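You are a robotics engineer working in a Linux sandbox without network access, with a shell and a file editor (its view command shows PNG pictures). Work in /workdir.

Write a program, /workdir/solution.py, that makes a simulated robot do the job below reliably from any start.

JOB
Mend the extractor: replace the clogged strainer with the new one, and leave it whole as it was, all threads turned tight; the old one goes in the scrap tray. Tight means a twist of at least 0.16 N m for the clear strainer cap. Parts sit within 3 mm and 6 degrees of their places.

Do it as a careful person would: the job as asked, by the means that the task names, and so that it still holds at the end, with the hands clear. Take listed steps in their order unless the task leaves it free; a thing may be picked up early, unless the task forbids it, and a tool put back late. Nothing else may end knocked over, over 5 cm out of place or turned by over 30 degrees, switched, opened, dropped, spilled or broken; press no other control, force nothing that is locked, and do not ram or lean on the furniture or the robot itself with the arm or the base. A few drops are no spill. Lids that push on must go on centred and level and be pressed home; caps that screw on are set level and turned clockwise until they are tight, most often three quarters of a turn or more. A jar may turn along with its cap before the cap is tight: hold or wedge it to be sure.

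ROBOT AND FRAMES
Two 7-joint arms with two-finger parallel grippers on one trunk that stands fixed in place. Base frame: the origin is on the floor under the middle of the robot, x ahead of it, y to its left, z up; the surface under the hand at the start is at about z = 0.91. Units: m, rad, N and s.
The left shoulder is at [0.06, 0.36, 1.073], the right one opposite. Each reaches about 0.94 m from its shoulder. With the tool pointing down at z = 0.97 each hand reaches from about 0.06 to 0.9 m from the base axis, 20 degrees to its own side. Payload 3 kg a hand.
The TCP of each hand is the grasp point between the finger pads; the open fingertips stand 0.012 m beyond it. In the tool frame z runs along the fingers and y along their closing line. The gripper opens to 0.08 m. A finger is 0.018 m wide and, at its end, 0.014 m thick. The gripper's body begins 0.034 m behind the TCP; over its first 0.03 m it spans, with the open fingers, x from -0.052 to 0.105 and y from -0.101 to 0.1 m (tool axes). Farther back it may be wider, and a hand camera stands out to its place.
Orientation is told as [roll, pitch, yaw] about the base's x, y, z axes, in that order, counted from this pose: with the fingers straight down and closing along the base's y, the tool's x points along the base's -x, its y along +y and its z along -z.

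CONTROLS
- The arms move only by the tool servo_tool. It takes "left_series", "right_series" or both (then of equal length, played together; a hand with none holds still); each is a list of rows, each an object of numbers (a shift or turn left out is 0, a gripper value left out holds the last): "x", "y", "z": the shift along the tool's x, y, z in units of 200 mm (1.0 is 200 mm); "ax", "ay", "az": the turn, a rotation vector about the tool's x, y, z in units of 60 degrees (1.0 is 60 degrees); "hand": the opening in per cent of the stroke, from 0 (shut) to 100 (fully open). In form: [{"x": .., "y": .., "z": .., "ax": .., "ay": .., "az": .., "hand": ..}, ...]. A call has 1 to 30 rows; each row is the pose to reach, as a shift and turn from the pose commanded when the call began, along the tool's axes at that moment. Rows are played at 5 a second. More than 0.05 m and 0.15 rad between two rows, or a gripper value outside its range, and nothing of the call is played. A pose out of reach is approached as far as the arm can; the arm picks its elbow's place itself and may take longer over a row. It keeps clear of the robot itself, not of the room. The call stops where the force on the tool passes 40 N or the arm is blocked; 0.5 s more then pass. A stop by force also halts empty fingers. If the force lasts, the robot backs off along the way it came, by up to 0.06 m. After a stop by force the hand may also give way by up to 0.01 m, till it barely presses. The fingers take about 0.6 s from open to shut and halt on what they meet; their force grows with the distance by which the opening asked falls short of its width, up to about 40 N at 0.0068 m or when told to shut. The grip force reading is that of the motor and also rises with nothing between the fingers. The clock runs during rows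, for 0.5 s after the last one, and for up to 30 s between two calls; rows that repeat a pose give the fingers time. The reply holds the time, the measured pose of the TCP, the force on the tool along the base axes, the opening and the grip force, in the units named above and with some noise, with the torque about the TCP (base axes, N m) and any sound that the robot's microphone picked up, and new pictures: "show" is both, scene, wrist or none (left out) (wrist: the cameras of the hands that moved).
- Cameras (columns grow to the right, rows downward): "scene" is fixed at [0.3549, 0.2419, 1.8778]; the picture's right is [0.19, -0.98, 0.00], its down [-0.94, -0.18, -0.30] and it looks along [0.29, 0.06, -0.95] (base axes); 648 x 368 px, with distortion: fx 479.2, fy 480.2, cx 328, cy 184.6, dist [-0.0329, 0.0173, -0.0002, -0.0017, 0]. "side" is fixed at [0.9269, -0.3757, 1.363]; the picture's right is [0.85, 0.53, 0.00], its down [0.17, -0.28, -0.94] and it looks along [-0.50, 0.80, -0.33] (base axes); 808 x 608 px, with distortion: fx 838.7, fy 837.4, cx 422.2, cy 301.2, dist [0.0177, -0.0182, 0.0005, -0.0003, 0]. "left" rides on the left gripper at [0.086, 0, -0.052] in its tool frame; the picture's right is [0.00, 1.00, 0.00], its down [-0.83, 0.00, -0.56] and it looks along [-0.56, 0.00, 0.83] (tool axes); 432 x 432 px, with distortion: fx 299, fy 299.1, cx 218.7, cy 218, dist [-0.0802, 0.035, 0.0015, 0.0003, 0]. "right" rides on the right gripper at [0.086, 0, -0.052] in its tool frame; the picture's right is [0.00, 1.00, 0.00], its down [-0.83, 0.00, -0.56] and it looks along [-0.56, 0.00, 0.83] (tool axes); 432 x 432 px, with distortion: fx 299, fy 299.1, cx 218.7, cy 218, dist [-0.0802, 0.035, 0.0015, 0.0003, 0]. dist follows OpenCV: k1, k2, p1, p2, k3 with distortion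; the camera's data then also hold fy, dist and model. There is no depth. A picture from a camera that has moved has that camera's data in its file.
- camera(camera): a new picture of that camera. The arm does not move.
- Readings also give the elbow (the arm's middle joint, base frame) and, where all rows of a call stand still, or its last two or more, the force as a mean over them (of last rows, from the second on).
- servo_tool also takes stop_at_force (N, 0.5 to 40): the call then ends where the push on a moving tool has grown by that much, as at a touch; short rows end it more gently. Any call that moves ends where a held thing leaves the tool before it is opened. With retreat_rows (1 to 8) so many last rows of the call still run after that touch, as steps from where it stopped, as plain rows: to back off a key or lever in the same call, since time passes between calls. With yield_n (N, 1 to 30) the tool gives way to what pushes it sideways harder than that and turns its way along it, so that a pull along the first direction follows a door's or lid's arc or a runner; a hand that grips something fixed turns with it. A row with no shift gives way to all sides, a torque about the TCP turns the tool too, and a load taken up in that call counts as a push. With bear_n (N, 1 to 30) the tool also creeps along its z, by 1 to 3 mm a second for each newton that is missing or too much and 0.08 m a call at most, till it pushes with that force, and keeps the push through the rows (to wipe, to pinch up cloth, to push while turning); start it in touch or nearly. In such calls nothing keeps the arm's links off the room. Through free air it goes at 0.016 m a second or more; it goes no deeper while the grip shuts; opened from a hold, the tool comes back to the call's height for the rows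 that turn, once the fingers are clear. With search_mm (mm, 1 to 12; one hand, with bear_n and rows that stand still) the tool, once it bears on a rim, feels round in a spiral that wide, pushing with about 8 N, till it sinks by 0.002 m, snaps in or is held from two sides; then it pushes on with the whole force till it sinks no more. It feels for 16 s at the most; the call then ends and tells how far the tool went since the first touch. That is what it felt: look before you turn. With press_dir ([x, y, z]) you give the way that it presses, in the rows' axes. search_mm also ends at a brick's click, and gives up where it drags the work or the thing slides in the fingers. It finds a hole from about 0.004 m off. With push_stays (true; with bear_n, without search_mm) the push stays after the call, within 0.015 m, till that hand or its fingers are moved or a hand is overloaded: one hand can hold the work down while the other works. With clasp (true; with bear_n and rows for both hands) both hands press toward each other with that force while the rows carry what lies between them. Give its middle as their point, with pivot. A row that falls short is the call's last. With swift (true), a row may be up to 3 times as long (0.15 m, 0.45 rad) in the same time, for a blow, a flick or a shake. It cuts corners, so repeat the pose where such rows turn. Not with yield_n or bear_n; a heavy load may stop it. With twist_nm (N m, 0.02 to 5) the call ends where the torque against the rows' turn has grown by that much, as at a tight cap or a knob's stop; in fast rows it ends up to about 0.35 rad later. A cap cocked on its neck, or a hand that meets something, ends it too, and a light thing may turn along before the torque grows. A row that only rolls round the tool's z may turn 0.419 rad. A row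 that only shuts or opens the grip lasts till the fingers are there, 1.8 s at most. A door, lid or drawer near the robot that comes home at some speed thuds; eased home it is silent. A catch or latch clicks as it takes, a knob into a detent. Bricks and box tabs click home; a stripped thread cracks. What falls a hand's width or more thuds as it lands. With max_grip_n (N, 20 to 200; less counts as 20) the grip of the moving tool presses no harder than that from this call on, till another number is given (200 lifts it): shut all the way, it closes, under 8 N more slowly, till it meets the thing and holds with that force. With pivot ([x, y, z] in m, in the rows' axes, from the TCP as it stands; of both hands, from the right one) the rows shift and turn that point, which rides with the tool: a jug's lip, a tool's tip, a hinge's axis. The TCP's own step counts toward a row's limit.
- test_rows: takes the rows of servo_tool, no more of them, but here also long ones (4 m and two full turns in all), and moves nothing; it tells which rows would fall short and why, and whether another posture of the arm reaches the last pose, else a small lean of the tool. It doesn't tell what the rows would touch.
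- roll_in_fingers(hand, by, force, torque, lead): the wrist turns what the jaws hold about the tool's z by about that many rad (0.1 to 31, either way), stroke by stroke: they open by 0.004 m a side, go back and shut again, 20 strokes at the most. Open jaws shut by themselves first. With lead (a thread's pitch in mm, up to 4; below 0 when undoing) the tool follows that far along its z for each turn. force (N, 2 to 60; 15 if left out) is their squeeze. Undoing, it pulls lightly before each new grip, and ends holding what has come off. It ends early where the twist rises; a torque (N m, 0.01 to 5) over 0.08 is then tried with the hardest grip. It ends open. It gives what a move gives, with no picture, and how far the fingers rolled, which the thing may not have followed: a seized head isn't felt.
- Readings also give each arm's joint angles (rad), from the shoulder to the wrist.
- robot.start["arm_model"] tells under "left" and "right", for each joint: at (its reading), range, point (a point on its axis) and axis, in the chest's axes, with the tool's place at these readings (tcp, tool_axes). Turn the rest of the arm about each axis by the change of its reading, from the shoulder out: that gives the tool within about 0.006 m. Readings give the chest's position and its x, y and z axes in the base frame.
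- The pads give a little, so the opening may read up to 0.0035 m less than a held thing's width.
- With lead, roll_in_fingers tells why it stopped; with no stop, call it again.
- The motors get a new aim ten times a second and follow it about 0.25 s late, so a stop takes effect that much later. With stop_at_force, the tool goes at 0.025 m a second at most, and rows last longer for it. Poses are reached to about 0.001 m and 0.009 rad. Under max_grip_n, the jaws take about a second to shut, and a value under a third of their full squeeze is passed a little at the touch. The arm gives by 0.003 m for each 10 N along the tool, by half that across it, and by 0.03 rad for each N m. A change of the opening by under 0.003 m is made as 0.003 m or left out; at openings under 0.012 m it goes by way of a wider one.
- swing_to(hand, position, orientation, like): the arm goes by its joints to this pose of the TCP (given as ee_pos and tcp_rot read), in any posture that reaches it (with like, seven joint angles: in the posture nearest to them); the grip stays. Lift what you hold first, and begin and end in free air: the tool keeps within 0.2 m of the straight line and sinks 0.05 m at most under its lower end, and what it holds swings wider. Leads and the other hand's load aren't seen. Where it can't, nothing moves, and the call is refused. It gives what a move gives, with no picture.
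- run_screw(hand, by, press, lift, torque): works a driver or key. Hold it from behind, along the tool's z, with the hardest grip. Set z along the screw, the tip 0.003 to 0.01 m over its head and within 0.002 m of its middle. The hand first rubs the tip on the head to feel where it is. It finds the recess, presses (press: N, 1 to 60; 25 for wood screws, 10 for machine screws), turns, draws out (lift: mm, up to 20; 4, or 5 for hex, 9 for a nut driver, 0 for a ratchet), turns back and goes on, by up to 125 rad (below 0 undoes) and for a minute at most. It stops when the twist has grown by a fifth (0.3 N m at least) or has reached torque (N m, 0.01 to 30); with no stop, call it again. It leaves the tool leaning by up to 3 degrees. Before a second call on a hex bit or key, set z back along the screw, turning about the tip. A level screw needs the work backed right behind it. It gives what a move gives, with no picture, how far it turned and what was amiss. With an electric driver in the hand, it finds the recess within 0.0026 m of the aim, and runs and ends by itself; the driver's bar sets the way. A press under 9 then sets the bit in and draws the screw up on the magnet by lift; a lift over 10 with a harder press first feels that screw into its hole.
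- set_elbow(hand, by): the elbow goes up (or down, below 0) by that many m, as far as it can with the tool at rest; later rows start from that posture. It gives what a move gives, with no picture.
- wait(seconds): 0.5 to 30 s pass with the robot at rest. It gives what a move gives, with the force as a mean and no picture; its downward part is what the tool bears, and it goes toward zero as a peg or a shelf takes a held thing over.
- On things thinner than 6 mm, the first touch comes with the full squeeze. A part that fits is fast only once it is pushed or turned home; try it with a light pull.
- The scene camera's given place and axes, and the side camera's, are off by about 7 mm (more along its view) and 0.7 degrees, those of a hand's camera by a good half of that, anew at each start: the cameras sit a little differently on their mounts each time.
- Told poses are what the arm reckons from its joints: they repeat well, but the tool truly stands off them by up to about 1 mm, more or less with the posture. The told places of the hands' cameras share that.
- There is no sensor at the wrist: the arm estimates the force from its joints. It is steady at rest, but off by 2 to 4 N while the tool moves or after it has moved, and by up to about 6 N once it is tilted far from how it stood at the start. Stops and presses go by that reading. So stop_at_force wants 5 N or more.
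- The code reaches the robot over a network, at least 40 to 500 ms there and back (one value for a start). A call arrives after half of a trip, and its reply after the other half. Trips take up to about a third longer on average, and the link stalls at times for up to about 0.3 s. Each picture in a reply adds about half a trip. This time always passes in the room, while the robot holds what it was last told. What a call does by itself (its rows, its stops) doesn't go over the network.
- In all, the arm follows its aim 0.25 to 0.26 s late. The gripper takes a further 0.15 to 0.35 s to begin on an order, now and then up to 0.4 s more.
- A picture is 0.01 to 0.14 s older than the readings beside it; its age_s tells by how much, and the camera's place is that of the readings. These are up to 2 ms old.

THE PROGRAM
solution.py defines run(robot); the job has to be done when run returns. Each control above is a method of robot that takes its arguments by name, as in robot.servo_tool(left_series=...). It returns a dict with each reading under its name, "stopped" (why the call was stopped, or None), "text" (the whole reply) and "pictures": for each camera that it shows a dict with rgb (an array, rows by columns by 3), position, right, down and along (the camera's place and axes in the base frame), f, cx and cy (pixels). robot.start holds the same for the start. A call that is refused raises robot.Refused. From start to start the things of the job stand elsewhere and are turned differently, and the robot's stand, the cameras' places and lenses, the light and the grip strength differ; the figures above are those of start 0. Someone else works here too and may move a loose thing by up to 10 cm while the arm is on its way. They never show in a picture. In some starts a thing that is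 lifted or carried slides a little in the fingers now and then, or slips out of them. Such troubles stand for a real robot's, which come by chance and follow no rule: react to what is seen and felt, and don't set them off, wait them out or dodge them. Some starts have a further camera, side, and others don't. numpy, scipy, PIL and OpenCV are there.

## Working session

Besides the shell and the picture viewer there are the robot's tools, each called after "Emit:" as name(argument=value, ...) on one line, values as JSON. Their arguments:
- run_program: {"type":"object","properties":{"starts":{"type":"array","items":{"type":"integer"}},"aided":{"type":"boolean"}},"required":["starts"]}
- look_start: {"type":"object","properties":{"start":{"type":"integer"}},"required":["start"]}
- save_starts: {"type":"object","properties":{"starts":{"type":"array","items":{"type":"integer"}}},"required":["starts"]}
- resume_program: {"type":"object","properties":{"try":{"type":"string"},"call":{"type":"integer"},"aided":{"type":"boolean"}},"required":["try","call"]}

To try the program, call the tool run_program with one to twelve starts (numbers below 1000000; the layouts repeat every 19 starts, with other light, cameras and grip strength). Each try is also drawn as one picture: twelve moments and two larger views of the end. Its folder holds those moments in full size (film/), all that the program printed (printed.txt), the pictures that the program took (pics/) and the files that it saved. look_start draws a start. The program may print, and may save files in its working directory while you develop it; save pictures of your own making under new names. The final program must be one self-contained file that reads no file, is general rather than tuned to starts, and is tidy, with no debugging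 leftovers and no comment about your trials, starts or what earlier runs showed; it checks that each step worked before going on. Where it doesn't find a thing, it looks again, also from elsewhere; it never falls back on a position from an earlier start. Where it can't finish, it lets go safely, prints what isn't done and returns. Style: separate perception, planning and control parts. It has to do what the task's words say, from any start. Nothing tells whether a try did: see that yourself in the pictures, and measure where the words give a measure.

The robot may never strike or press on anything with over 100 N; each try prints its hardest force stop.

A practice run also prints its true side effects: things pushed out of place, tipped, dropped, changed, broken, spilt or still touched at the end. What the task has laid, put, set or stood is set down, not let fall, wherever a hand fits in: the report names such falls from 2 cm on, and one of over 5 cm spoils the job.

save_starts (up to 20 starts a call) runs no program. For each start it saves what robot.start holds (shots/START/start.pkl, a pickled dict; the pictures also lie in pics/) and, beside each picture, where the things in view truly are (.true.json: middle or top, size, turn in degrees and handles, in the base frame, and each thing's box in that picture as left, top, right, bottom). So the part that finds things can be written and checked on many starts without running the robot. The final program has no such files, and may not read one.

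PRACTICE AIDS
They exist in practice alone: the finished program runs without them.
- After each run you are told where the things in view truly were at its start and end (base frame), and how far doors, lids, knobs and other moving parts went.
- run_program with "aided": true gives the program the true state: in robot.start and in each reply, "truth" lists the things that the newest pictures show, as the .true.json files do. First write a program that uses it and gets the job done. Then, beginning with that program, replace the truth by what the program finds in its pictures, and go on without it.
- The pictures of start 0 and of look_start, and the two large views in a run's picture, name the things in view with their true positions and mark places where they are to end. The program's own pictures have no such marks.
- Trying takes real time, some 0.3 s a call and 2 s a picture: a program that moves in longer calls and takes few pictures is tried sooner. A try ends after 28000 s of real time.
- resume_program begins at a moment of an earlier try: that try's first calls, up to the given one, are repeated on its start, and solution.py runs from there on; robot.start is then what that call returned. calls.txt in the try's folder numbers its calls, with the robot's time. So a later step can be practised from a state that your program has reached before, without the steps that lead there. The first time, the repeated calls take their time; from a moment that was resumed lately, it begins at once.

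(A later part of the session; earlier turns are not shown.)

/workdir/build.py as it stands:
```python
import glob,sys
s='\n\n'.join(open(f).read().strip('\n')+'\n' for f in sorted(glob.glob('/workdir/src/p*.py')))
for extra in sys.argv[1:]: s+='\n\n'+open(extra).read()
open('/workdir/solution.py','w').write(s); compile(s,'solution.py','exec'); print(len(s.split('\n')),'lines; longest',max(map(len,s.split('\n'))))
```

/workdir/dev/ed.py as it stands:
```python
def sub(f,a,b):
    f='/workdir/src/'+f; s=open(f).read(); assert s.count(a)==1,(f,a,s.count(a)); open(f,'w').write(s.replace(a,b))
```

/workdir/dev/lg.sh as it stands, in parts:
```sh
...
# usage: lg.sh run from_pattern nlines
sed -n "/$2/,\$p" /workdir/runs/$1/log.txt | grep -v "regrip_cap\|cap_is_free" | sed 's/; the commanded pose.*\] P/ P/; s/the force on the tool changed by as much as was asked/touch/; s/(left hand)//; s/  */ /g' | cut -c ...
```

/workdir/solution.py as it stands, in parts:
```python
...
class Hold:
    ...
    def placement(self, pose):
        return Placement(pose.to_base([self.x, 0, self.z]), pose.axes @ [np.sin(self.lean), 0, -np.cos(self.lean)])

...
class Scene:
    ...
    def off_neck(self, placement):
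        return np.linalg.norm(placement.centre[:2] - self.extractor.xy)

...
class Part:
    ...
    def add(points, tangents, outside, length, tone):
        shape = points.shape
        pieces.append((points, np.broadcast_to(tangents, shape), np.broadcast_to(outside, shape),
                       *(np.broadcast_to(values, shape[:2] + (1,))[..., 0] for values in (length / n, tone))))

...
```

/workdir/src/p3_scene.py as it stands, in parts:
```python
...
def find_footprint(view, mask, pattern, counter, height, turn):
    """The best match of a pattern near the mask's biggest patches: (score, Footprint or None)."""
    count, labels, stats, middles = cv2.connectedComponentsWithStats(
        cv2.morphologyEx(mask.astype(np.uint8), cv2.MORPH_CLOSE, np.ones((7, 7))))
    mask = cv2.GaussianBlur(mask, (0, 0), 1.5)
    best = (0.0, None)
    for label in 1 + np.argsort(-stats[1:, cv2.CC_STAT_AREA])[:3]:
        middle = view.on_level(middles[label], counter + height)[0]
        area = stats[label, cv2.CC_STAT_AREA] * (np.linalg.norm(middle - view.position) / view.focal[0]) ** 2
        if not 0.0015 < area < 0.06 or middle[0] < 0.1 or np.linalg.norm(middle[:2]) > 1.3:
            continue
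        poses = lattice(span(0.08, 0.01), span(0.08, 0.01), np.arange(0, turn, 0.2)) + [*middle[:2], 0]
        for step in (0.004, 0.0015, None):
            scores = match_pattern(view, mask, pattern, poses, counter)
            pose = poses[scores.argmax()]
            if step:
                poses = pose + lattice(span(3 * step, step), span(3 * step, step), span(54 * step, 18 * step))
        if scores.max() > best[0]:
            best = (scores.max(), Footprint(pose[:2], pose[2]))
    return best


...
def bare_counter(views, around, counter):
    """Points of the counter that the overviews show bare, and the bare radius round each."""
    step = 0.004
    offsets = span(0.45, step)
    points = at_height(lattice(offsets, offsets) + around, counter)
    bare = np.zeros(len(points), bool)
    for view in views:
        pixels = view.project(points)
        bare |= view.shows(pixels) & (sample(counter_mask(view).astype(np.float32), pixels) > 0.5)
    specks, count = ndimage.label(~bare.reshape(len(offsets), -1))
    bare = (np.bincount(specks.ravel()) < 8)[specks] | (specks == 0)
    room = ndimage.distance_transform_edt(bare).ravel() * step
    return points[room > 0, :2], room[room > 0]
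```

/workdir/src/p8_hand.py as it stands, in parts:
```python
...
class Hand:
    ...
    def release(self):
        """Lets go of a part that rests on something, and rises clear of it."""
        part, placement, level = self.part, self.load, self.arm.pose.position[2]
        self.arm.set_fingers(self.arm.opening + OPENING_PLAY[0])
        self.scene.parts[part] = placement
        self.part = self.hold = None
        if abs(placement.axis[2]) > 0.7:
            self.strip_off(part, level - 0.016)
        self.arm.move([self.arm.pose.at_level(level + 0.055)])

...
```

Emit:
resume_program(try="028_start402", call=235)

```text
start 402: the program ran to its end; ended at 663 s after 24 calls; force stops 0; side effects: none; picture: runs/034_start402/film.png
truly, at the start (base frame, m): strainer middle [0.701, 0.129, 0.938], turned -168.0 degrees; clear strainer cap middle [0.78, 0.392, 1.02], turned -90.0 degrees; clogged strainer middle [0.78, 0.392, 1.013], turned -90.0 degrees; scrap top [0.772, 0.262, 0.914], turned 141.0 degrees
truly, at the end (base frame, m): strainer middle [0.78, 0.392, 1.013], turned -169.0 degrees; clear strainer cap middle [0.78, 0.392, 1.02], turned 1.0 degrees; clogged strainer middle [0.772, 0.258, 0.942], turned -85.0 degrees; scrap top [0.772, 0.262, 0.914], turned 141.0 degrees; extractor middle [0.78, 0.435, 0.964], turned -90.0 degrees; scrap tray middle [0.772, 0.262, 0.922], turned 141.0 degrees; medium measuring cylinder middle [1.1, 0.18, 1.01], turned -90.0 degrees; top wide drawer middle [0.822, 0.225, 0.752], slid to 0.0 (shut 0.0, open 0.42)
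truly, parts that move: top wide drawer slides from 0 (shut) to 420 (open) mm: 0 at the start, 0 to 0 on the way, 0 at the end; kitchen scale tare button slides from 0 (shut) to 2 (open) mm: -0 at the start, -0 to -0 on the way, -0 at the end
```

```bash
cd /workdir; cut -c1-330 runs/034_start402/log.txt
```

```text
 621.0 regrip_cap  -> None | P([0.7805 0.3923 1.0376] y1.50 p0.00) w 0.0499 F [0.3 1.8 0.5] Tz 0.15 hold 0.0000 0.0140 0.000 foot 0.0877 (7s)
 632.1   stop stopped in row 11 (left hand): the torque grew by the amount asked; the commanded pose is now the measured one [] P([0.7809 0.3915 1.0366] y0.25 p0.00) [-0.1  0.3  0.2]
0.43 0.44 0.52 0.61  638.7 nip_up  -> 0.4300 | P([0.7808 0.3915 1.0366] y0.22 p0.00) w 0.0661 F [0.4 0.5 0.4] Tz 0.18 hold 0.0000 0.0140 0.000 foot 0.0867 (6s)
 640.7 fit_near cap -> S(0.46 [0.7799 0.3917 1.0216] tilt 0 az 103)  (0s)
 643.2 release  -> None | P([0.7811 0.3917 1.092 ] y0.22 p0.00) w 0.0800 F [1.1 0.9 0.4] Tz -0.06  (3s)
 660.6 fit_freely cap -> S(0.70 [0.781  0.3922 1.0209] tilt 0 az -177)  (0s)
```

```bash
cd /workdir; cat > /tmp/e.py <<'E'
import sys; sys.path.insert(0,'dev')
from ed import sub
sub('p8_hand.py','''        if abs(placement.axis[2]) > 0.7:
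            self.strip_off''','''        if abs(placement.axis[2]) > 0.7 and self.scene.off_neck(placement) > 0.01:
            self.strip_off''')
E
python3 /tmp/e.py; python3 build.py; python3 - <<'E'
import ast,re,collections
s=open('/workdir/solution.py').read(); t=ast.parse(s)
words=collections.Counter(re.findall(r'[A-Za-z_]\w*',s))
names=set()
for n in ast.walk(t):
    if isinstance(n,(ast.FunctionDef,ast.ClassDef)): names.add(n.name)
    if isinstance(n,(ast.Import,ast.ImportFrom)): names|={a.asname or a.name for a in n.names}
for n in t.body:
    if isinstance(n,ast.Assign): names|={x.id for x in ast.walk(n.targets[0]) if isinstance(x,ast.Name)}
print('unused',[n for n in names if words[n]<2])
for f in ast.walk(t):
    if isinstance(f,ast.FunctionDef):
        load={x.id for x in ast.walk(f) if isinstance(x,ast.Name) and isinstance(x.ctx,ast.Load)}
        store={x.id for x in ast.walk(f) if isinstance(x,ast.Name) and isinstance(x.ctx,ast.Store)}|{a.arg for a in f.args.args}
        u=store-load-{'_','self'}
        if u: print(f.name,u)
E
grep -n "open(\|print(\|truth\|pickle\|time\." solution.py; grep -n "#" solution.py | grep -v "# ----" | cut -c1-150 | head -70
```

```text
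1755 lines; longest 120
unused []
find_footprint {'count', 'labels'}
bare_counter {'count'}
474:def find_footprint(view, mask, pattern, counter, height, turn):
492:            best = (scores.max(), Footprint(pose[:2], pose[2]))
498:    score, found = find_footprint(view, teal_mask(view), extractor_pattern(), counter, 0.055, 2 * np.pi)
507:    return Footprint(neck, poses[scores.argmax(), 2])
511:    score, found = find_footprint(view, red_mask(view), tray_pattern(), counter, 0.015, np.pi)
842:        return Footprint(frame.to_base(middle), frame.yaw), np.array(half), scene.counter + height
856:            yield (Footprint(placement.centre[:2], placement.azimuth), np.array(half),
908:    return [replace(pose, yaw=pose.yaw + done, position=at_height(Footprint(xy, done).to_base(pose.position[:2] - xy),
1736:                print(f"Setback: {setback}.")
1750:        print("Not done: " + "; ".join(step[0] for step in steps) + "." if steps else "The extractor is mended.")
13:# Sizes (m) and geometry
17:DECK = 0.075                 # over the counter: the extractor's top, on which the strainer stands
18:CAP_SEAT = 0.085             # the rim of the tight cap
24:BODY_MIDDLE, BODY_HALF = 0.043, np.array([0.085, 0.060])      # from the neck's axis toward the tank
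26:WALL_DISTANCE = 0.168        # from the neck's axis: the extractor's far end and a little more
140:    wall: float = np.inf             # the y that nothing may pass, left of the extractor
141:    extractor: Footprint = None      # origin on the neck's axis, x toward the tank
143:    parts: dict = field(default_factory=dict)           # placements of the parts whose place is known
144:    lost: dict = field(default_factory=dict)            # where the parts that are being sought were last seen
145:    bare: tuple = None               # bare points of the counter, and the bare radius round each
187:# Perception
268:    sections: tuple          # radius, from height, to height, tone
269:    rings: tuple = ()        # radius, height, tone, weight: lines round the wall
270:    discs: tuple = ()        # radius, height, tone, side: inner circles, seen from above (+1) or below (-1)
272:    tint: tuple = None       # of its head: log of red over green and of green over blue
293:COARSE, FINE = 8, 24         # points on each line or arc of an outline
543:MIN_PART_SCORE = 0.4         # where a part is expected
544:MIN_FOUND_SCORE = 0.47       # where it is sought
545:MIN_CLEAR_SCORE = 0.73       # where one picture has to do
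773:# Planning
777:ARM_LENGTH = 0.70            # shoulder to wrist
786:OPENING_PLAY = (0.024, 0.01)       # by how much the fingers are wider than what they go round
787:GRIP_DEPTH = 0.011           # of the TCP under a part's end
788:APPROACH = 0.034             # the last stretch of a descent, which is made by touch
789:TRAVEL_HEIGHT = 0.06         # of the fingers over the counter
790:CARRY_HEIGHT = 0.02          # of a load over the counter
791:SLIDE = 0.012                # how far a load may have slid out of the fingers unseen
792:ROOMY, TIGHT = 0.022, 0.002  # clearances
793:CALIBRATION_POSES = (        # from the counter under the neck
799:             (-0.03, -0.42, -0.6, 0.1), (0.2, -0.25, 0.0, -0.1))          # aim from the neck, yaw, pitch
1094:# Control
1216:CARRY_GUARD = 12             # N, the push at which a carry stops
1217:STROKE = (-1.2, 1.5)         # the yaws between which the cap is turned
1218:THREAD_START = 0.008         # of the cap over its seat, where the thread begins
1220:STOP_TWIST = 0.35            # N m, the rise that ends a stroke
1221:NIP_TWIST = 0.6              # the reading up to which the cap is then turned on
1222:TIGHT_TWIST = 0.35           # what it has to hold, a good deal more than the 0.16 asked for
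1437:# The job
```

```bash
cd /workdir; cat > /tmp/e.py <<'E'
import sys; sys.path.insert(0,'dev')
from ed import sub
sub('p3_scene.py','    count, labels, stats, middles = cv2.connectedComponentsWithStats(\n','    _, _, stats, middles = cv2.connectedComponentsWithStats(\n')
sub('p3_scene.py','specks, count = ndimage.label','specks, _ = ndimage.label')
E
python3 /tmp/e.py; python3 build.py; cp solution.py dev/sol_035.py; python3 build.py dev/trace.py dev/x_drop.py
```

```text
1755 lines; longest 120
1849 lines; longest 235
```

Emit:
run_program(starts=[411,412,413,414,415,416])

```text
start 411: the program ran to its end; ended at 1248 s after 577 calls; force stops 0; side effects: none; picture: runs/035_start411/film.png
truly, at the start (base frame, m): strainer middle [0.309, 0.481, 0.938], turned 180.0 degrees; clear strainer cap middle [0.43, 0.492, 1.02], turned -90.0 degrees; clogged strainer middle [0.43, 0.492, 1.013], turned -90.0 degrees; scrap top [0.311, 0.337, 0.914], turned -158.0 degrees; extractor middle [0.43, 0.535, 0.964], turned -90.0 degrees; scrap tray middle [0.311, 0.337, 0.922], turned -158.0 degrees; dirty beaker middle [0.58, 0.01, 0.946], turned -30.0 degrees
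truly, at the end (base frame, m): strainer middle [0.556, 0.396, 0.923], turned 91.0 degrees; clear strainer cap middle [0.461, 0.363, 0.935], turned -50.0 degrees; clogged strainer middle [0.307, 0.335, 0.942], turned -131.0 degrees; scrap top [0.311, 0.337, 0.914], turned -158.0 degrees; extractor middle [0.43, 0.535, 0.964], turned -90.0 degrees; kitchen scale tare button middle [0.714, 0.465, 0.929], slid to -0.0 (shut 0.0, open 0.002); medium measuring cylinder middle [0.75, 0.28, 1.01], turned -90.0 degrees; scrap tray middle [0.311, 0.337, 0.922], turned -158.0 degrees; kitchen scale middle [0.8, 0.52, 0.919], turned -90.0 degrees; red-capped buffer bottle middle [0.9, 0.26, 0.979], turned -98.0 degrees; dirty beaker middle [0.58, 0.01, 0.946], turned -30.0 degrees
truly, parts that move: kitchen scale tare button slides from 0 (shut) to 2 (open) mm: -0 at the start, -0 to -0 on the way, -0 at the end; top wide drawer slides from 0 (shut) to 420 (open) mm: 0 at the start, 0 to 0 on the way, 0 at the end; middle wide drawer slides from 0 (shut) to 420 (open) mm: 0 at the start, 0 to 0 on the way, 0 at the end
PLAN {3: 0.15, 2: 0.45} None
Setback: forced drop.
Setback: the new strainer has to be taken anew.
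Setback: the new strainer has to be taken anew.
Setback: the new strainer is not where it was.
Setback: the new strainer has to be taken anew.
Setback: the new strainer has to be taken anew.
Setback: the new strainer has to be taken anew.
Setback: the new strainer has to be taken anew.
Setback: the new strainer has to be taken anew.
Setback: the new strainer has to be taken anew.
Setback: the new strainer has to be taken anew.
Setback: the new strainer has to be taken anew.
Not done: putting the new strainer in; screwing the cap on.

start 412: the program ran to its end; ended at 842 s after 442 calls; force stops 0; side effects: none; picture: runs/035_start412/film.png
truly, at the start (base frame, m): strainer middle [0.606, 0.339, 0.938], turned 9.0 degrees; clear strainer cap middle [0.73, 0.392, 1.02], turned -90.0 degrees; clogged strainer middle [0.73, 0.392, 1.013], turned -90.0 degrees; scrap top [0.745, 0.255, 0.914], turned -90.0 degrees; scrap tray middle [0.745, 0.255, 0.922], turned -90.0 degrees
truly, at the end (base frame, m): strainer middle [0.73, 0.392, 1.013], turned 2.0 degrees; clear strainer cap middle [0.729, 0.391, 1.02], turned -96.0 degrees; clogged strainer middle [0.742, 0.253, 0.942], turned -86.0 degrees; scrap top [0.745, 0.255, 0.914], turned -90.0 degrees; extractor middle [0.73, 0.434, 0.964], turned -90.0 degrees; scrap tray middle [0.745, 0.255, 0.922], turned -90.0 degrees; kitchen scale tare button middle [1.014, 0.365, 0.929], slid to -0.0 (shut 0.0, open 0.002); medium measuring cylinder middle [1.05, 0.18, 1.01], turned -90.0 degrees; top wide drawer middle [0.772, 0.225, 0.752], slid to 0.0 (shut 0.0, open 0.42); kitchen scale middle [1.1, 0.42, 0.919], turned -90.0 degrees
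truly, parts that move: kitchen scale tare button slides from 0 (shut) to 2 (open) mm: -0 at the start, -0 to -0 on the way, -0 at the end; top wide drawer slides from 0 (shut) to 420 (open) mm: 0 at the start, 0 to 0 on the way, 0 at the end; middle wide drawer slides from 0 (shut) to 420 (open) mm: 0 at the start, 0 to 0 on the way, 0 at the end
PLAN {2: 0.65, 0: 0.15} None
Setback: forced drop.
Setback: the cap is not where it was.
Setback: forced drop.
Setback: the cap is not where it was.
The extractor is mended.

start 413: the program ran to its end; ended at 679 s after 320 calls; force stops 0; side effects: none; picture: runs/035_start413/film.png
truly, at the start (base frame, m): strainer middle [0.599, 0.389, 0.938], turned 163.0 degrees; clear strainer cap middle [0.73, 0.392, 1.02], turned -90.0 degrees; clogged strainer middle [0.73, 0.392, 1.013], turned -90.0 degrees; scrap top [0.676, 0.235, 0.914], turned 107.0 degrees; scrap tray middle [0.676, 0.235, 0.922], turned 107.0 degrees
truly, at the end (base frame, m): strainer middle [0.73, 0.392, 1.013], turned 163.0 degrees; clear strainer cap middle [0.73, 0.391, 1.02], turned -31.0 degrees; clogged strainer middle [0.672, 0.232, 0.942], turned -114.0 degrees; scrap top [0.676, 0.235, 0.914], turned 107.0 degrees; extractor middle [0.73, 0.434, 0.964], turned -90.0 degrees; scrap tray middle [0.676, 0.235, 0.922], turned 107.0 degrees; kitchen scale tare button middle [1.014, 0.365, 0.929], slid to -0.0 (shut 0.0, open 0.002); medium measuring cylinder middle [1.05, 0.18, 1.01], turned -90.0 degrees; top wide drawer middle [0.772, 0.225, 0.752], slid to 0.0 (shut 0.0, open 0.42); kitchen scale middle [1.1, 0.42, 0.919], turned -90.0 degrees
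truly, parts that move: kitchen scale tare button slides from 0 (shut) to 2 (open) mm: -0 at the start, -0 to -0 on the way, -0 at the end; top wide drawer slides from 0 (shut) to 420 (open) mm: 0 at the start, 0 to 0 on the way, 0 at the end; middle wide drawer slides from 0 (shut) to 420 (open) mm: 0 at the start, 0 to 0 on the way, 0 at the end
PLAN {3: 0.1, 2: 0.05} None
Setback: forced drop.
Setback: the cap is not where it was.
Setback: forced drop.
The extractor is mended.

start 414: the program ran to its end; ended at 729 s after 331 calls; force stops 0; side effects: none; picture: runs/035_start414/film.png
truly, at the start (base frame, m): strainer middle [0.615, 0.214, 0.938], turned 26.0 degrees; clear strainer cap middle [0.63, 0.392, 1.02], turned -90.0 degrees; clogged strainer middle [0.63, 0.392, 1.013], turned -90.0 degrees; scrap top [0.506, 0.198, 0.914], turned 84.0 degrees; scrap tray middle [0.506, 0.198, 0.922], turned 84.0 degrees; dirty beaker middle [0.78, -0.09, 0.946], turned -30.0 degrees; extractor middle [0.63, 0.435, 0.964], turned -90.0 degrees
truly, at the end (base frame, m): strainer middle [0.629, 0.391, 1.013], turned 25.0 degrees; clear strainer cap middle [0.629, 0.392, 1.02], turned 124.0 degrees; clogged strainer middle [0.507, 0.195, 0.942], turned -108.0 degrees; scrap top [0.507, 0.198, 0.914], turned 84.0 degrees; extractor middle [0.63, 0.435, 0.964], turned -90.0 degrees; scrap tray middle [0.507, 0.198, 0.922], turned 84.0 degrees; medium measuring cylinder middle [0.95, 0.18, 1.01], turned -90.0 degrees; top wide drawer middle [0.671, 0.225, 0.752], slid to 0.0 (shut 0.0, open 0.42); kitchen scale middle [1.0, 0.42, 0.919], turned -90.0 degrees
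truly, parts that move: kitchen scale tare button slides from 0 (shut) to 2 (open) mm: -0 at the start, -0 to -0 on the way, -0 at the end; top wide drawer slides from 0 (shut) to 420 (open) mm: 0 at the start, 0 to 0 on the way, 0 at the end
PLAN {0: 0.25, 1: 0.1} None
Setback: forced drop.
Setback: forced drop.
Setback: the cap is not where it was.
The extractor is mended.

start 415: the program ran to its end; ended at 971 s after 398 calls; force stops 0; side effects: ex strainer on the floor; picture: runs/035_start415/film.png
truly, at the start (base frame, m): strainer middle [0.611, 0.323, 0.938], turned 108.0 degrees; clear strainer cap middle [0.73, 0.392, 1.02], turned -90.0 degrees; clogged strainer middle [0.73, 0.392, 1.013], turned -90.0 degrees; scrap top [0.716, 0.255, 0.914], turned 116.0 degrees; extractor middle [0.73, 0.435, 0.964], turned -90.0 degrees
truly, at the end (base frame, m): strainer middle [-0.213, 0.53, 0.014], turned -81.0 degrees; clear strainer cap middle [0.615, 0.024, 0.935], turned -43.0 degrees; clogged strainer middle [0.716, 0.255, 0.942], turned -44.0 degrees; scrap top [0.716, 0.254, 0.914], turned 117.0 degrees; extractor middle [0.73, 0.435, 0.964], turned -90.0 degrees; scrap tray middle [0.716, 0.254, 0.922], turned 117.0 degrees
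truly, parts that move: kitchen scale tare button slides from 0 (shut) to 2 (open) mm: -0 at the start, -0 to -0 on the way, -0 at the end; top wide drawer slides from 0 (shut) to 420 (open) mm: 0 at the start, 0 to 0 on the way, 0 at the end; middle wide drawer slides from 0 (shut) to 420 (open) mm: 0 at the start, 0 to 0 on the way, 0 at the end
PLAN {1: 0.15, 0: 0.25} None
Setback: forced drop.
Setback: the cap had to be moved clear.
Setback: forced drop.
Setback: the new strainer is not where it was.
Setback: the arm stopped: stopped in row 17 (left hand): the arm was blocked (forearm on something outside); the commanded pose is now the measured one.
Setback: the new strainer was not found.
Setback: the new strainer was not found.
Setback: the arm stopped: stopped in row 18 (left hand): the arm was blocked; the commanded pose is now the measured one.
Setback: the arm stopped: stopped in row 3 (left hand): the arm was blocked; the commanded pose is now the measured one.
Not done: putting the new strainer in; screwing the cap on.

start 416: the program ran to its end; ended at 775 s after 323 calls; force stops 0; side effects: none; picture: runs/035_start416/film.png
truly, at the start (base frame, m): strainer middle [0.612, 0.44, 0.938], turned -13.0 degrees; clear strainer cap middle [0.73, 0.392, 1.02], turned -90.0 degrees; clogged strainer middle [0.73, 0.392, 1.013], turned -90.0 degrees; scrap top [0.601, 0.272, 0.914], turned -174.0 degrees; scrap tray middle [0.601, 0.272, 0.922], turned -174.0 degrees
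truly, at the end (base frame, m): strainer middle [0.731, 0.391, 1.013], turned -1.0 degrees; clear strainer cap middle [0.73, 0.391, 1.02], turned -47.0 degrees; clogged strainer middle [0.603, 0.27, 0.928], turned -172.0 degrees; scrap top [0.601, 0.272, 0.914], turned -174.0 degrees; extractor middle [0.73, 0.434, 0.964], turned -90.0 degrees; scrap tray middle [0.601, 0.272, 0.922], turned -174.0 degrees; kitchen scale tare button middle [1.014, 0.365, 0.929], slid to -0.0 (shut 0.0, open 0.002); medium measuring cylinder middle [1.05, 0.18, 1.01], turned -90.0 degrees; top wide drawer middle [0.772, 0.225, 0.752], slid to 0.0 (shut 0.0, open 0.42); kitchen scale middle [1.1, 0.42, 0.919], turned -90.0 degrees
truly, parts that move: kitchen scale tare button slides from 0 (shut) to 2 (open) mm: -0 at the start, -0 to -0 on the way, -0 at the end; top wide drawer slides from 0 (shut) to 420 (open) mm: 0 at the start, 0 to 0 on the way, 0 at the end; middle wide drawer slides from 0 (shut) to 420 (open) mm: 0 at the start, 0 to 0 on the way, 0 at the end
PLAN {1: 0.15, 3: 0.0} None
Setback: forced drop.
Setback: forced drop.
The extractor is mended.
```

```bash
cd /workdir; sed -n '/FORCED DROP/,$p' runs/035_start411/log.txt | grep "FORCED\|search_part\|first_reached\| grip \|set_down_poses\|fit_held\| release\|SETBACK" | sed 's/| P.*hold/hold/; s/| P.*//; s/  */ /g; s/new strainer/NEW/' | cut -c1-190 | head -48
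```

```text
 309.3 FORCED DROP NEW 0.45 P([0.3556 0.4846 1.0611] y0.20 p-0.09)
 342.6 search_part NEW -> [2: S(0.74 [0.2572 0.4746 0.9231] tilt 90 az -173) S(0.71 [0.2568 0.4746 0.9229] tilt 90 az 7)] (16s)
 367.5 search_part NEW -> [3: S(0.81 [0.2577 0.4751 0.923 ] tilt 90 az -173) S(0.77 [0.2576 0.4751 0.9229] tilt 90 az 7)] (7s)
 367.5 first_reached -> P([0.2408 0.4731 0.9269] y0.12 p0.30) 
 402.8 grip NEW -> None hold -0.0177 -0.0013 1.891 foot -0.0160 (3s)
 407.1 set_down_poses NEW -> [17: P([0.5405 0.3924 0.9282] y0.20 p0.32) P([0.5402 0.3975 0.9282] y-0.10 p0.32)] (0s)
 407.1 first_reached -> P([0.5405 0.3924 0.9282] y0.20 p0.32) hold -0.0177 -0.0013 1.891 foot 0.0185 (1s)
 428.4 fit_held NEW -> S(0.27 [0.5571 0.3961 0.9584] tilt 90 az -168) (1s)
 443.1 release -> None 
 469.2 search_part NEW -> [2: S(0.84 [0.5566 0.3955 0.9236] tilt 90 az -169) S(0.79 [0.5565 0.3955 0.9236] tilt 90 az 11)] (14s)
 469.2 first_reached -> P([0.5399 0.3923 0.9276] y0.19 p0.10) 
 502.5 grip NEW -> None hold -0.0178 0.0022 1.696 foot -0.0154 (3s)
 506.9 set_down_poses NEW -> [17: P([0.54 0.3941 0.9284] y0.10 p0.13) P([0.5773 0.429 0.9284] y0.40 p0.13)] (0s)
 506.9 first_reached -> P([0.54 0.3941 0.9284] y0.10 p0.13) hold -0.0178 0.0022 1.696 foot 0.0187 (0s)
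 509.2 fit_held NEW -> S(0.31 [0.5583 0.3962 0.9585] tilt 90 az -174) (1s)
 521.3 release -> None 
 549.7 search_part NEW -> [2: S(0.84 [0.5562 0.3954 0.9236] tilt 90 az -174) S(0.79 [0.5561 0.3953 0.9236] tilt 90 az 6)] (10s)
 549.7 first_reached -> P([0.5393 0.3937 0.9276] y0.10 p0.00) 
 597.5 search_part NEW -> [2: S(0.84 [0.5663 0.4801 0.9239] tilt 90 az -164) S(0.79 [0.5661 0.4801 0.9238] tilt 91 az 16)] (14s)
 621.0 search_part NEW -> [2: S(0.84 [0.5661 0.48 0.9239] tilt 90 az -164) S(0.79 [0.566 0.48 0.9238] tilt 90 az 16)] (6s)
 621.0 first_reached -> P([0.5498 0.4754 0.9279] y0.27 p0.40) 
 652.1 grip NEW -> None hold -0.0177 -0.0033 1.987 foot -0.0158 (3s)
 656.4 set_down_poses NEW -> [18: P([0.5402 0.3923 0.9281] y0.20 p0.42) P([0.5399 0.3976 0.9281] y-0.10 p0.42)] (0s)
 656.4 first_reached -> P([0.5402 0.3923 0.9281] y0.20 p0.42) hold -0.0177 -0.0033 1.987 foot 0.0183 (1s)
 662.0 fit_held NEW -> S(0.25 [0.5573 0.3948 0.9596] tilt 90 az -169) (1s)
 676.5 release -> None 
 704.2 search_part NEW -> [2: S(0.84 [0.5576 0.3952 0.9235] tilt 90 az -169) S(0.79 [0.5575 0.3952 0.9235] tilt 90 az 11)] (8s)
 704.2 first_reached -> P([0.5409 0.3919 0.9275] y0.20 p0.10) 
 736.9 grip NEW -> None hold -0.0176 0.0024 1.702 foot -0.0156 (3s)
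 741.2 set_down_poses NEW -> [16: P([0.5403 0.3941 0.9286] y0.10 p0.13) P([0.5776 0.4291 0.9286] y0.40 p0.13)] (0s)
 741.2 first_reached -> P([0.5403 0.3941 0.9286] y0.10 p0.13) hold -0.0176 0.0024 1.702 foot 0.0181 (0s)
 743.5 fit_held NEW -> S(0.30 [0.5582 0.3957 0.9597] tilt 90 az -174) (1s)
 757.7 release -> None 
 786.0 search_part NEW -> [2: S(0.83 [0.5563 0.3955 0.9238] tilt 90 az -174) S(0.77 [0.5562 0.3955 0.9238] tilt 90 az 6)] (9s)
 786.0 first_reached -> P([0.5394 0.3938 0.9278] y0.10 p0.00) 
 819.5 grip NEW -> None hold -0.0172 0.0029 1.597 foot -0.0156 (3s)
 823.8 set_down_poses NEW -> [17: P([0.5403 0.3958 0.9273] y0.00 p0.03) P([0.577 0.4307 0.9273] y0.30 p0.03)] (0s)
 823.8 first_reached -> P([0.5403 0.3958 0.9273] y0.00 p0.03) hold -0.0172 0.0029 1.597 foot 0.0190 (0s)
 826.6 fit_held NEW -> S(0.37 [0.5579 0.3961 0.9577] tilt 87 az -179) (1s)
 838.7 release -> None 
 864.7 search_part NEW -> [3: S(0.83 [0.5565 0.3961 0.9233] tilt 90 az -179) S(0.77 [0.5565 0.3961 0.9233] tilt 90 az 1)] (8s)
 864.7 first_reached -> P([0.5395 0.3959 0.9273] y0.01 p0.00) 
 898.0 grip NEW -> None hold -0.0173 0.0041 1.603 foot -0.0156 (4s)
 902.4 set_down_poses NEW -> [16: P([0.5402 0.3958 0.9286] y0.00 p0.03) P([0.5769 0.4307 0.9286] y0.30 p0.03)] (0s)
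 902.4 first_reached -> P([0.5402 0.3958 0.9286] y0.00 p0.03) hold -0.0173 0.0041 1.603 foot 0.0184 (1s)
 904.7 fit_held NEW -> S(0.38 [0.559 0.3956 0.957 ] tilt 87 az -179) (1s)
 916.9 release -> None 
 945.1 search_part NEW -> [2: S(0.83 [0.5563 0.3961 0.9235] tilt 90 az -180) S(0.78 [0.5561 0.396 0.9234] tilt 90 az 0)] (8s)
```

```bash
cd /workdir; sed -n '/FORCED DROP/,$p' runs/035_start415/log.txt | grep -v "regrip_cap\|cap_is_free\|find_tray\|find_extractor\|free_spots\|first_reached  -> None\|check_hold" | sed 's/| P.*hold/hold/; s/; the commanded pose.*\] P/ P/; s/the force on the tool changed by as much as was asked/touch/; s/(left hand)//; s/  */ /g; s/new strainer/NEW/' | cut -c1-190 | head -90
```

```text
 195.0 FORCED DROP cap 0.25 P([0.6946 0.3493 1.1124] y1.20 p-0.00)
 197.1 stop None ['heard: thud, thud, thud, thud'] P([0.6946 0.3493 1.1123] y1.20 p-0.00) [ 0. -0.5 -0.2]
 197.1 lower SETBACK forced drop
 201.5 recover -> None | P([0.6946 0.3493 1.1123] y1.20 p-0.00) w 0.0740 F [ 0. -0.5 -0.2] Tz 0.09 (2s)
 220.4 search_part cap -> [4: S(0.79 [0.6424 0.3371 0.9355] tilt 90 az -77) S(0.75 [0.6424 0.3372 0.9355] tilt 90 az -77)] (18s)
 254.9 search_part cap -> [3: S(0.79 [0.6428 0.337 0.9356] tilt 90 az -77) S(0.75 [0.6428 0.337 0.9356] tilt 90 az -77)] (14s)
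 254.9 first_reached -> P([0.6428 0.337 0.9526] y0.22 p-0.20) | P([0.6542 0.285 1.0394] y1.80 p-0.25) w 0.0799 F [ 1.5 -0.3 0.2] Tz 0.17 (7s)
 276.2 fit_near cap -> S(0.77 [0.6428 0.3374 0.9349] tilt 90 az -78) (0s)
 278.6 fit_near cap -> S(0.75 [0.6426 0.3371 0.935 ] tilt 90 az -78) (0s)
 288.6 fit_near cap -> S(0.81 [0.6426 0.3371 0.9356] tilt 90 az -78) (0s)
 293.2 grip cap -> None hold 0.0039 0.0162 1.148 foot -0.0002 (3s)
 297.4 lift -> None hold 0.0039 0.0162 1.148 foot 0.0334 (4s)
 312.6 stop stopped in row 20 : touch P([0.6015 0.2359 0.9515] y-0.58 p-0.20) [ 1.2 0.5 -0.2]
 315.9 release -> None | P([0.6018 0.2356 1.0069] y-0.58 p-0.20) w 0.0740 F [ 1. 0.1 -0.2] Tz -0.01 (2s)
 315.9 let_go_below -> None | P([0.6018 0.2356 1.0069] y-0.58 p-0.20) w 0.0740 F [ 1. 0.1 -0.2] Tz -0.01 (8s)
 315.9 shift cap -> None | P([0.6018 0.2356 1.0069] y-0.58 p-0.20) w 0.0740 F [ 1. 0.1 -0.2] Tz -0.01 (27s)
 318.2 recover -> None | P([0.6018 0.2356 1.0065] y-0.58 p-0.20) w 0.0740 F [ 1.1 0. -0.2] Tz -0.01 (1s)
 338.9 search_part cap -> [1: S(0.79 [0.601 0.2352 0.9352] tilt 90 az -123)] (16s)
 338.9 first_reached -> P([0.5934 0.2234 0.9391] y0.99 p-0.50) | P([0.6064 0.2112 1.0489] y1.80 p-0.00) w 0.0799 F [ 1.2 1. -0.4] Tz 0.14 (6s)
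 355.2 fit_near cap -> S(0.77 [0.601 0.2352 0.935 ] tilt 90 az -123) (0s)
 357.7 fit_near cap -> S(0.81 [0.6013 0.235 0.9351] tilt 89 az -124) (0s)
 367.8 fit_near cap -> S(0.74 [0.6011 0.2352 0.9348] tilt 89 az -124) (0s)
 372.3 grip cap -> None hold -0.0101 0.0097 1.047 foot -0.0001 (3s)
 376.4 lift -> None hold -0.0101 0.0097 1.047 foot 0.0337 (4s)
 376.4 set_down_poses cap -> [48: P([0.62 0.0139 0.9488] y0.60 p1.05) P([0.6005 0.2327 0.9488] y-1.80 p1.05)] (0s)
 376.4 first_reached -> P([0.62 0.0139 0.9488] y0.60 p1.05) hold -0.0101 0.0097 1.047 foot 0.0337 (1s)
 387.2 fit_held cap -> S(0.57 [0.6145 0.01 0.9653] tilt 12 az 35) (1s)
 396.1 stop stopped in row 20 : touch P([0.6206 0.0141 0.9548] y0.60 p0.84) [-1.1 -2. -0.1]
 396.1 lower -> 0.0007 hold -0.0116 0.0154 0.838 foot 0.0007 (22s)
 397.9 fit_near cap -> S(0.72 [0.6182 0.0244 0.9351] tilt 0 az 33) (0s)
 402.1 fit_near cap -> S(0.69 [0.6149 0.0245 0.9351] tilt 0 az 31) (0s)
 404.4 release -> None | P([0.6151 0.0218 1.0103] y0.60 p0.84) w 0.0733 F [-1.7 0.4 0.9] Tz 0.14 (7s)
 404.4 fit_near cap -> S(0.93 [0.6149 0.0242 0.9349] tilt 0 az 48) (0s)
 404.4 first_reached -> P([0.7292 0.392 1.0302] y0.90 p0.00) | P([0.6151 0.0218 1.0103] y0.60 p0.84) w 0.0733 F [-1.7 0.4 0.9] Tz 0.14 (1s)
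 410.7 fit_near clogged strainer -> S(0.73 [0.7287 0.3914 1.0132] tilt 0 az 32) (0s)
 413.4 fit_near clogged strainer -> S(0.60 [0.7279 0.3908 1.0141] tilt 0 az 46) (0s)
 423.2 fit_near clogged strainer -> S(0.52 [0.7291 0.3923 1.0128] tilt 0 az 47) (0s)
 428.3 grip clogged strainer -> None hold -0.0004 0.0170 -0.002 foot 0.0759 (3s)
 432.4 lift -> None hold -0.0004 0.0170 -0.002 foot 0.1098 (3s)
 432.4 set_down_poses clogged strainer -> [27: P([0.7155 0.2533 0.9592] y0.90 p-0.00) P([0.7156 0.2533 0.9592] y1.20 p-0.00)] (0s)
 432.4 first_reached -> P([0.7155 0.2533 0.9592] y0.90 p-0.00) hold -0.0004 0.0170 -0.002 foot 0.1098 (0s)
 437.3 FORCED DROP clogged strainer 0.15 P([0.7265 0.3677 1.0873] y0.90 p-0.00)
 444.6 recover -> None | P([0.7265 0.3678 1.0873] y0.90 p-0.00) w 0.0514 F [0.3 0.3 0.1] Tz 0.04 (2s)
 466.6 search_part clogged strainer -> [3: S(0.73 [0.7272 0.3756 1.0391] tilt 0 az -160) S(0.51 [0.727 0.3766 1.0136] tilt 2 az -90)] (18s)
 466.6 first_reached -> P([0.7272 0.3755 1.0561] y0.20 p0.00) | P([0.7324 0.3431 1.1117] y1.80 p-0.00) w 0.0799 F [0.8 0.2 0.6] Tz 0.22 (5s)
 486.6 fit_near clogged strainer -> S(0.87 [0.7274 0.3757 1.0383] tilt 0 az -160) (0s)
 489.3 fit_near clogged strainer -> S(0.76 [0.7276 0.3757 1.0383] tilt 0 az -161) (0s)
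 499.4 fit_near clogged strainer -> S(0.77 [0.7286 0.376 1.0384] tilt 1 az -4) (0s)
 504.3 grip clogged strainer -> None hold -0.0002 0.0165 0.002 foot 0.1001 (3s)
 508.5 lift -> None hold -0.0002 0.0165 0.002 foot 0.1336 (4s)
 508.5 set_down_poses clogged strainer -> [25: P([0.7157 0.2534 0.9587] y1.00 p0.00) P([0.7157 0.2534 0.9587] y1.30 p0.00)] (0s)
 508.5 first_reached -> P([0.7157 0.2534 0.9587] y1.00 p0.00) hold -0.0002 0.0165 0.002 foot 0.1336 (0s)
 517.6 fit_held clogged strainer -> S(0.63 [0.7149 0.2545 0.9874] tilt 1 az 53) (1s)
 517.6 set_down_poses clogged strainer -> [26: P([0.7162 0.2547 0.9587] y1.00 p0.00) P([0.7162 0.2546 0.9587] y1.30 p0.00)] (0s)
 517.6 first_reached -> P([0.7162 0.2547 0.9587] y1.00 p0.00) hold -0.0002 0.0165 0.002 foot 0.0484 (1s)
 521.1 fit_held clogged strainer -> S(0.61 [0.7167 0.2561 0.9771] tilt 1 az 53) (1s)
 529.9 stop stopped in row 20 : touch P([0.7161 0.2548 0.9579] y1.00 p0.01) [-0.3 0.7 1. ]
 529.9 lower -> -0.0008 hold -0.0002 0.0165 0.002 foot 0.0032 (13s)
 531.8 fit_near clogged strainer -> S(0.69 [0.7157 0.2562 0.9418] tilt 0 az 25) (0s)
 533.9 release -> None | P([0.7156 0.254 1.0127] y1.00 p0.01) w 0.0503 F [ 1. -0.2 1.2] Tz 0.00 (3s)
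 533.9 fit_near clogged strainer -> S(0.75 [0.7152 0.2551 0.9419] tilt 1 az -91) (0s)
 533.9 first_reached -> P([0.6101 0.3222 0.9549] y0.30 p0.00) | P([0.7156 0.254 1.0127] y1.00 p0.01) w 0.0503 F [ 1. -0.2 1.2] Tz 0.00 (1s)
 538.5 fit_near NEW -> S(0.09 [0.6242 0.312 0.9379] tilt 0 az -169) (0s)
 541.5 recover -> None | P([0.6099 0.3227 1.0298] y0.30 p-0.00) w 0.0503 F [ 0.8 0.4 -1.4] Tz 0.07 (1s)
 565.8 search_part NEW -> [0: ] (12s)
 565.8 search_part NEW -> [4: S(0.66 [1.0607 0.1759 0.9381] tilt 0 az -163) S(0.59 [1.1158 0.1677 0.9233] tilt 90 az 172)] (6s)
 586.6 stop stopped in row 17 : the arm was blocked (forearm on something outside) P([0.5463 0.4303 1.0374] y0.34 p-0.49) [ 2.8 0.6 -0.9]
 588.9 recover -> None | P([0.5463 0.4303 1.0374] y0.34 p-0.49) w 0.0799 F [ 2.9 0.6 -1.1] Tz 0.08 (1s)
 590.5 stop stopped in row 4 : the arm was blocked P([0.5466 0.43 1.0802] y0.34 p-0.50) [ 2.5 0.1 -0.3]
 592.2 elbow [ 0.559 -0.452 -0.698] -> [ 0.407 -0.41 -0.553] [0.021 0.4242 1.3911]
 615.5 search_part NEW -> [0: ] (9s)
 615.5 search_part NEW -> [5: S(0.62 [1.0598 0.1764 0.9385] tilt 0 az 43) S(0.60 [0.6698 0.4751 0.9989] tilt 90 az 90)] (4s)
 636.4 elbow [ 0.593 -0.38 -0.801] -> [ 0.461 -0.344 -0.668] [0.0421 0.4259 1.3922]
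 641.6 elbow [ 0.572 0.093 -0.712] -> [ 0.572 0.093 -0.712] [0.166 0.356 1.382]
 646.1 search_part NEW -> [0: ] (11s)
 659.1 elbow [ 0.747 0.597 -0.684] -> [ 0.625 0.553 -0.506] [0.2679 0.259 1.304 ]
 665.1 elbow [ 0.564 -0.412 -0.644] -> [ 0.433 -0.38 -0.524] [0.031 0.419 1.393]
 670.4 elbow [ 0.428 0.229 -0.63 ] -> [ 0.428 0.229 -0.63 ] [0.2041 0.348 1.3659]
 674.5 search_part NEW -> [0: ] (10s)
 686.2 elbow [ 0.562 0.71 -0.641] -> [ 0.471 0.675 -0.49 ] [0.3042 0.279 1.274 ]
 691.5 search_part NEW -> [2: S(0.57 [1.0611 0.1776 0.9379] tilt 0 az -93) S(0.54 [0.7206 0.397 0.9986] tilt 90 az 3)] (3s)
 711.5 search_part NEW -> [0: ] (12s)
 726.7 search_part NEW -> [1: S(0.58 [1.0104 0.4174 0.9234] tilt 90 az 89)] (4s)
 734.2 search_part NEW -> [4: S(0.60 [1.0703 0.1776 0.9238] tilt 90 az -3) S(0.59 [1.0562 0.1777 0.9381] tilt 0 az -64)] (3s)
 742.6 search_part NEW -> [0: ] (2s)
 749.1 search_part NEW -> [4: S(0.57 [1.0581 0.1792 0.938 ] tilt 0 az -37) S(0.54 [1.0713 0.1805 0.9234] tilt 90 az 5)] (2s)
 754.4 recover -> None | P([0.7512 0.1411 1.1904] y-0.00 p-0.10) w 0.0799 F [0.7 0.8 0.3] Tz 0.07 (2s)
 778.0 search_part NEW -> [0: ] (10s)
 778.0 search_part NEW -> [5: S(0.65 [1.0607 0.1763 0.9378] tilt 0 az 110) S(0.59 [1.115 0.1682 0.9234] tilt 90 az 172)] (4s)
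 798.7 elbow [ 0.548 -0.279 -0.606] -> [ 0.548 -0.278 -0.606] [0.0658 0.411 1.3949]
```

```bash
cd /workdir; grep -n "blocked\|elbow-wall" runs/035_start415/log.txt | cut -c1-260; for f in runs/0{19,20,28,35}_*/log.txt; do echo -n "$(dirname $f | cut -c10-) "; grep -h "elbow-wall" $f | sed 's/.*max//'; done | awk '{printf "%s%s", $0, (NR%3?"   ":"\n")}'; awk '$2>565 && $2<593' runs/035_start415/calls.txt | tr '\n' ';'; ls runs/035_start415/film | head -20
```

```text
112: 586.6   stop stopped in row 17 (left hand): the arm was blocked (forearm on something outside); the commanded pose is now the measured one [] P([0.5463 0.4303 1.0374] y0.34 p-0.49) [ 2.8  0.6 -0.9]
114: 590.5   stop stopped in row 4 (left hand): the arm was blocked; the commanded pose is now the measured one [] P([0.5466 0.43   1.0802] y0.34 p-0.50) [ 2.5  0.1 -0.3]
166: 959.3   stop stopped in row 18 (left hand): the arm was blocked; the commanded pose is now the measured one [] P([0.5453 0.4326 1.0376] y0.32 p-0.50) [1.7 0.8 0.9]
168: 963.8   stop stopped in row 2 (left hand): the arm was blocked (forearm on something outside); the commanded pose is now the measured one [] P([0.5448 0.431  1.0427] y0.32 p-0.50) [ 1.   0.  -0.7]
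169: 965.0   stop stopped in row 3 (left hand): the arm was blocked; the commanded pose is now the measured one [] P([0.5451 0.43   1.0711] y0.32 p-0.50) [2.3 0.  0.2]
171: 969.4   stop stopped in row 2 (left hand): the arm was blocked; the commanded pose is now the measured one [] P([0.5453 0.4286 1.0792] y0.31 p-0.50) [ 0.7  1.  -0.5]
172: 970.9 elbow-wall, j1, j3, j7: min [-0.329 -0.234 -0.82  -1.649] max [-0.112  0.812  0.4    2.075]
start301  [-0.1698  0.236   0.215   1.768 ]   start302  [-0.1726  0.304   0.14    1.754 ]   start303  [-0.1658  0.227   0.241   1.758 ]
start304  [-0.2223  0.241   0.119   1.689 ]   start305  [-0.1814  0.243   0.164   1.772 ]   start306  [-0.1867  0.188   0.166   1.789 ]
start307  [-0.1572  0.272   0.3     1.752 ]   start308  [-0.169  0.246  0.239  1.906]   start309  [-0.1681  0.311   0.253   1.887 ]
start310  [-0.2169  0.14    0.176   1.696 ]   start311  [-0.1738  1.452   0.134   2.072 ]   start312  [-0.176  0.541  0.124  2.072]
start313  [-0.2173  0.541   0.119   1.747 ]   start314  [-0.1777  0.351   0.236   2.042 ]   start315  [-0.1769  0.702   0.154   2.068 ]
start316  [-0.2423  0.138   0.988   1.412 ]   start317  [-0.1755  0.616   0.175   2.018 ]   start318  [-0.1687  0.63    0.243   2.077 ]
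start401  [-0.1777  0.166   0.187   1.789 ]   start402  [-0.1654  0.316   0.227   1.892 ]   start403  [-0.1742  0.305   0.147   1.744 ]
start404  [-0.1706  0.318   0.192   1.756 ]   start405  [-0.2139  0.134   0.188   1.696 ]   start406  [-0.1845  0.302   0.185   1.787 ]
start407  [-0.1741  0.304   0.143   1.752 ]   start408  [-0.2147  0.134   0.208   1.695 ]   start409  [-0.2309  0.188   0.079   1.695 ]
start410  [-0.1674  0.262   0.216   1.758 ]   start411  [-0.1968  1.115   1.086   1.902 ]   start412  [-0.1825  1.532   0.096   2.056 ]
start413  [-0.1803  1.546   0.171   2.072 ]   start414  [-0.183  0.784  0.101  1.991]   start415  [-0.112  0.812  0.4    2.075]
start416  [-0.17   0.702  0.223  1.96 ]   249 565.8 s servo_tool;250 566.2 s camera;251 581.5 s test_rows;252 586.6 s servo_tool;253 588.9 s wait;254 590.5 s servo_tool;255 590.9 s test_rows;256 592.2 s set_elbow;00_0s.png
01_42s.png
02_64s.png
03_109s.png
04_148s.png
05_220s.png
06_286s.png
07_413s.png
08_518s.png
09_734s.png
10_866s.png
11_971s.png
```

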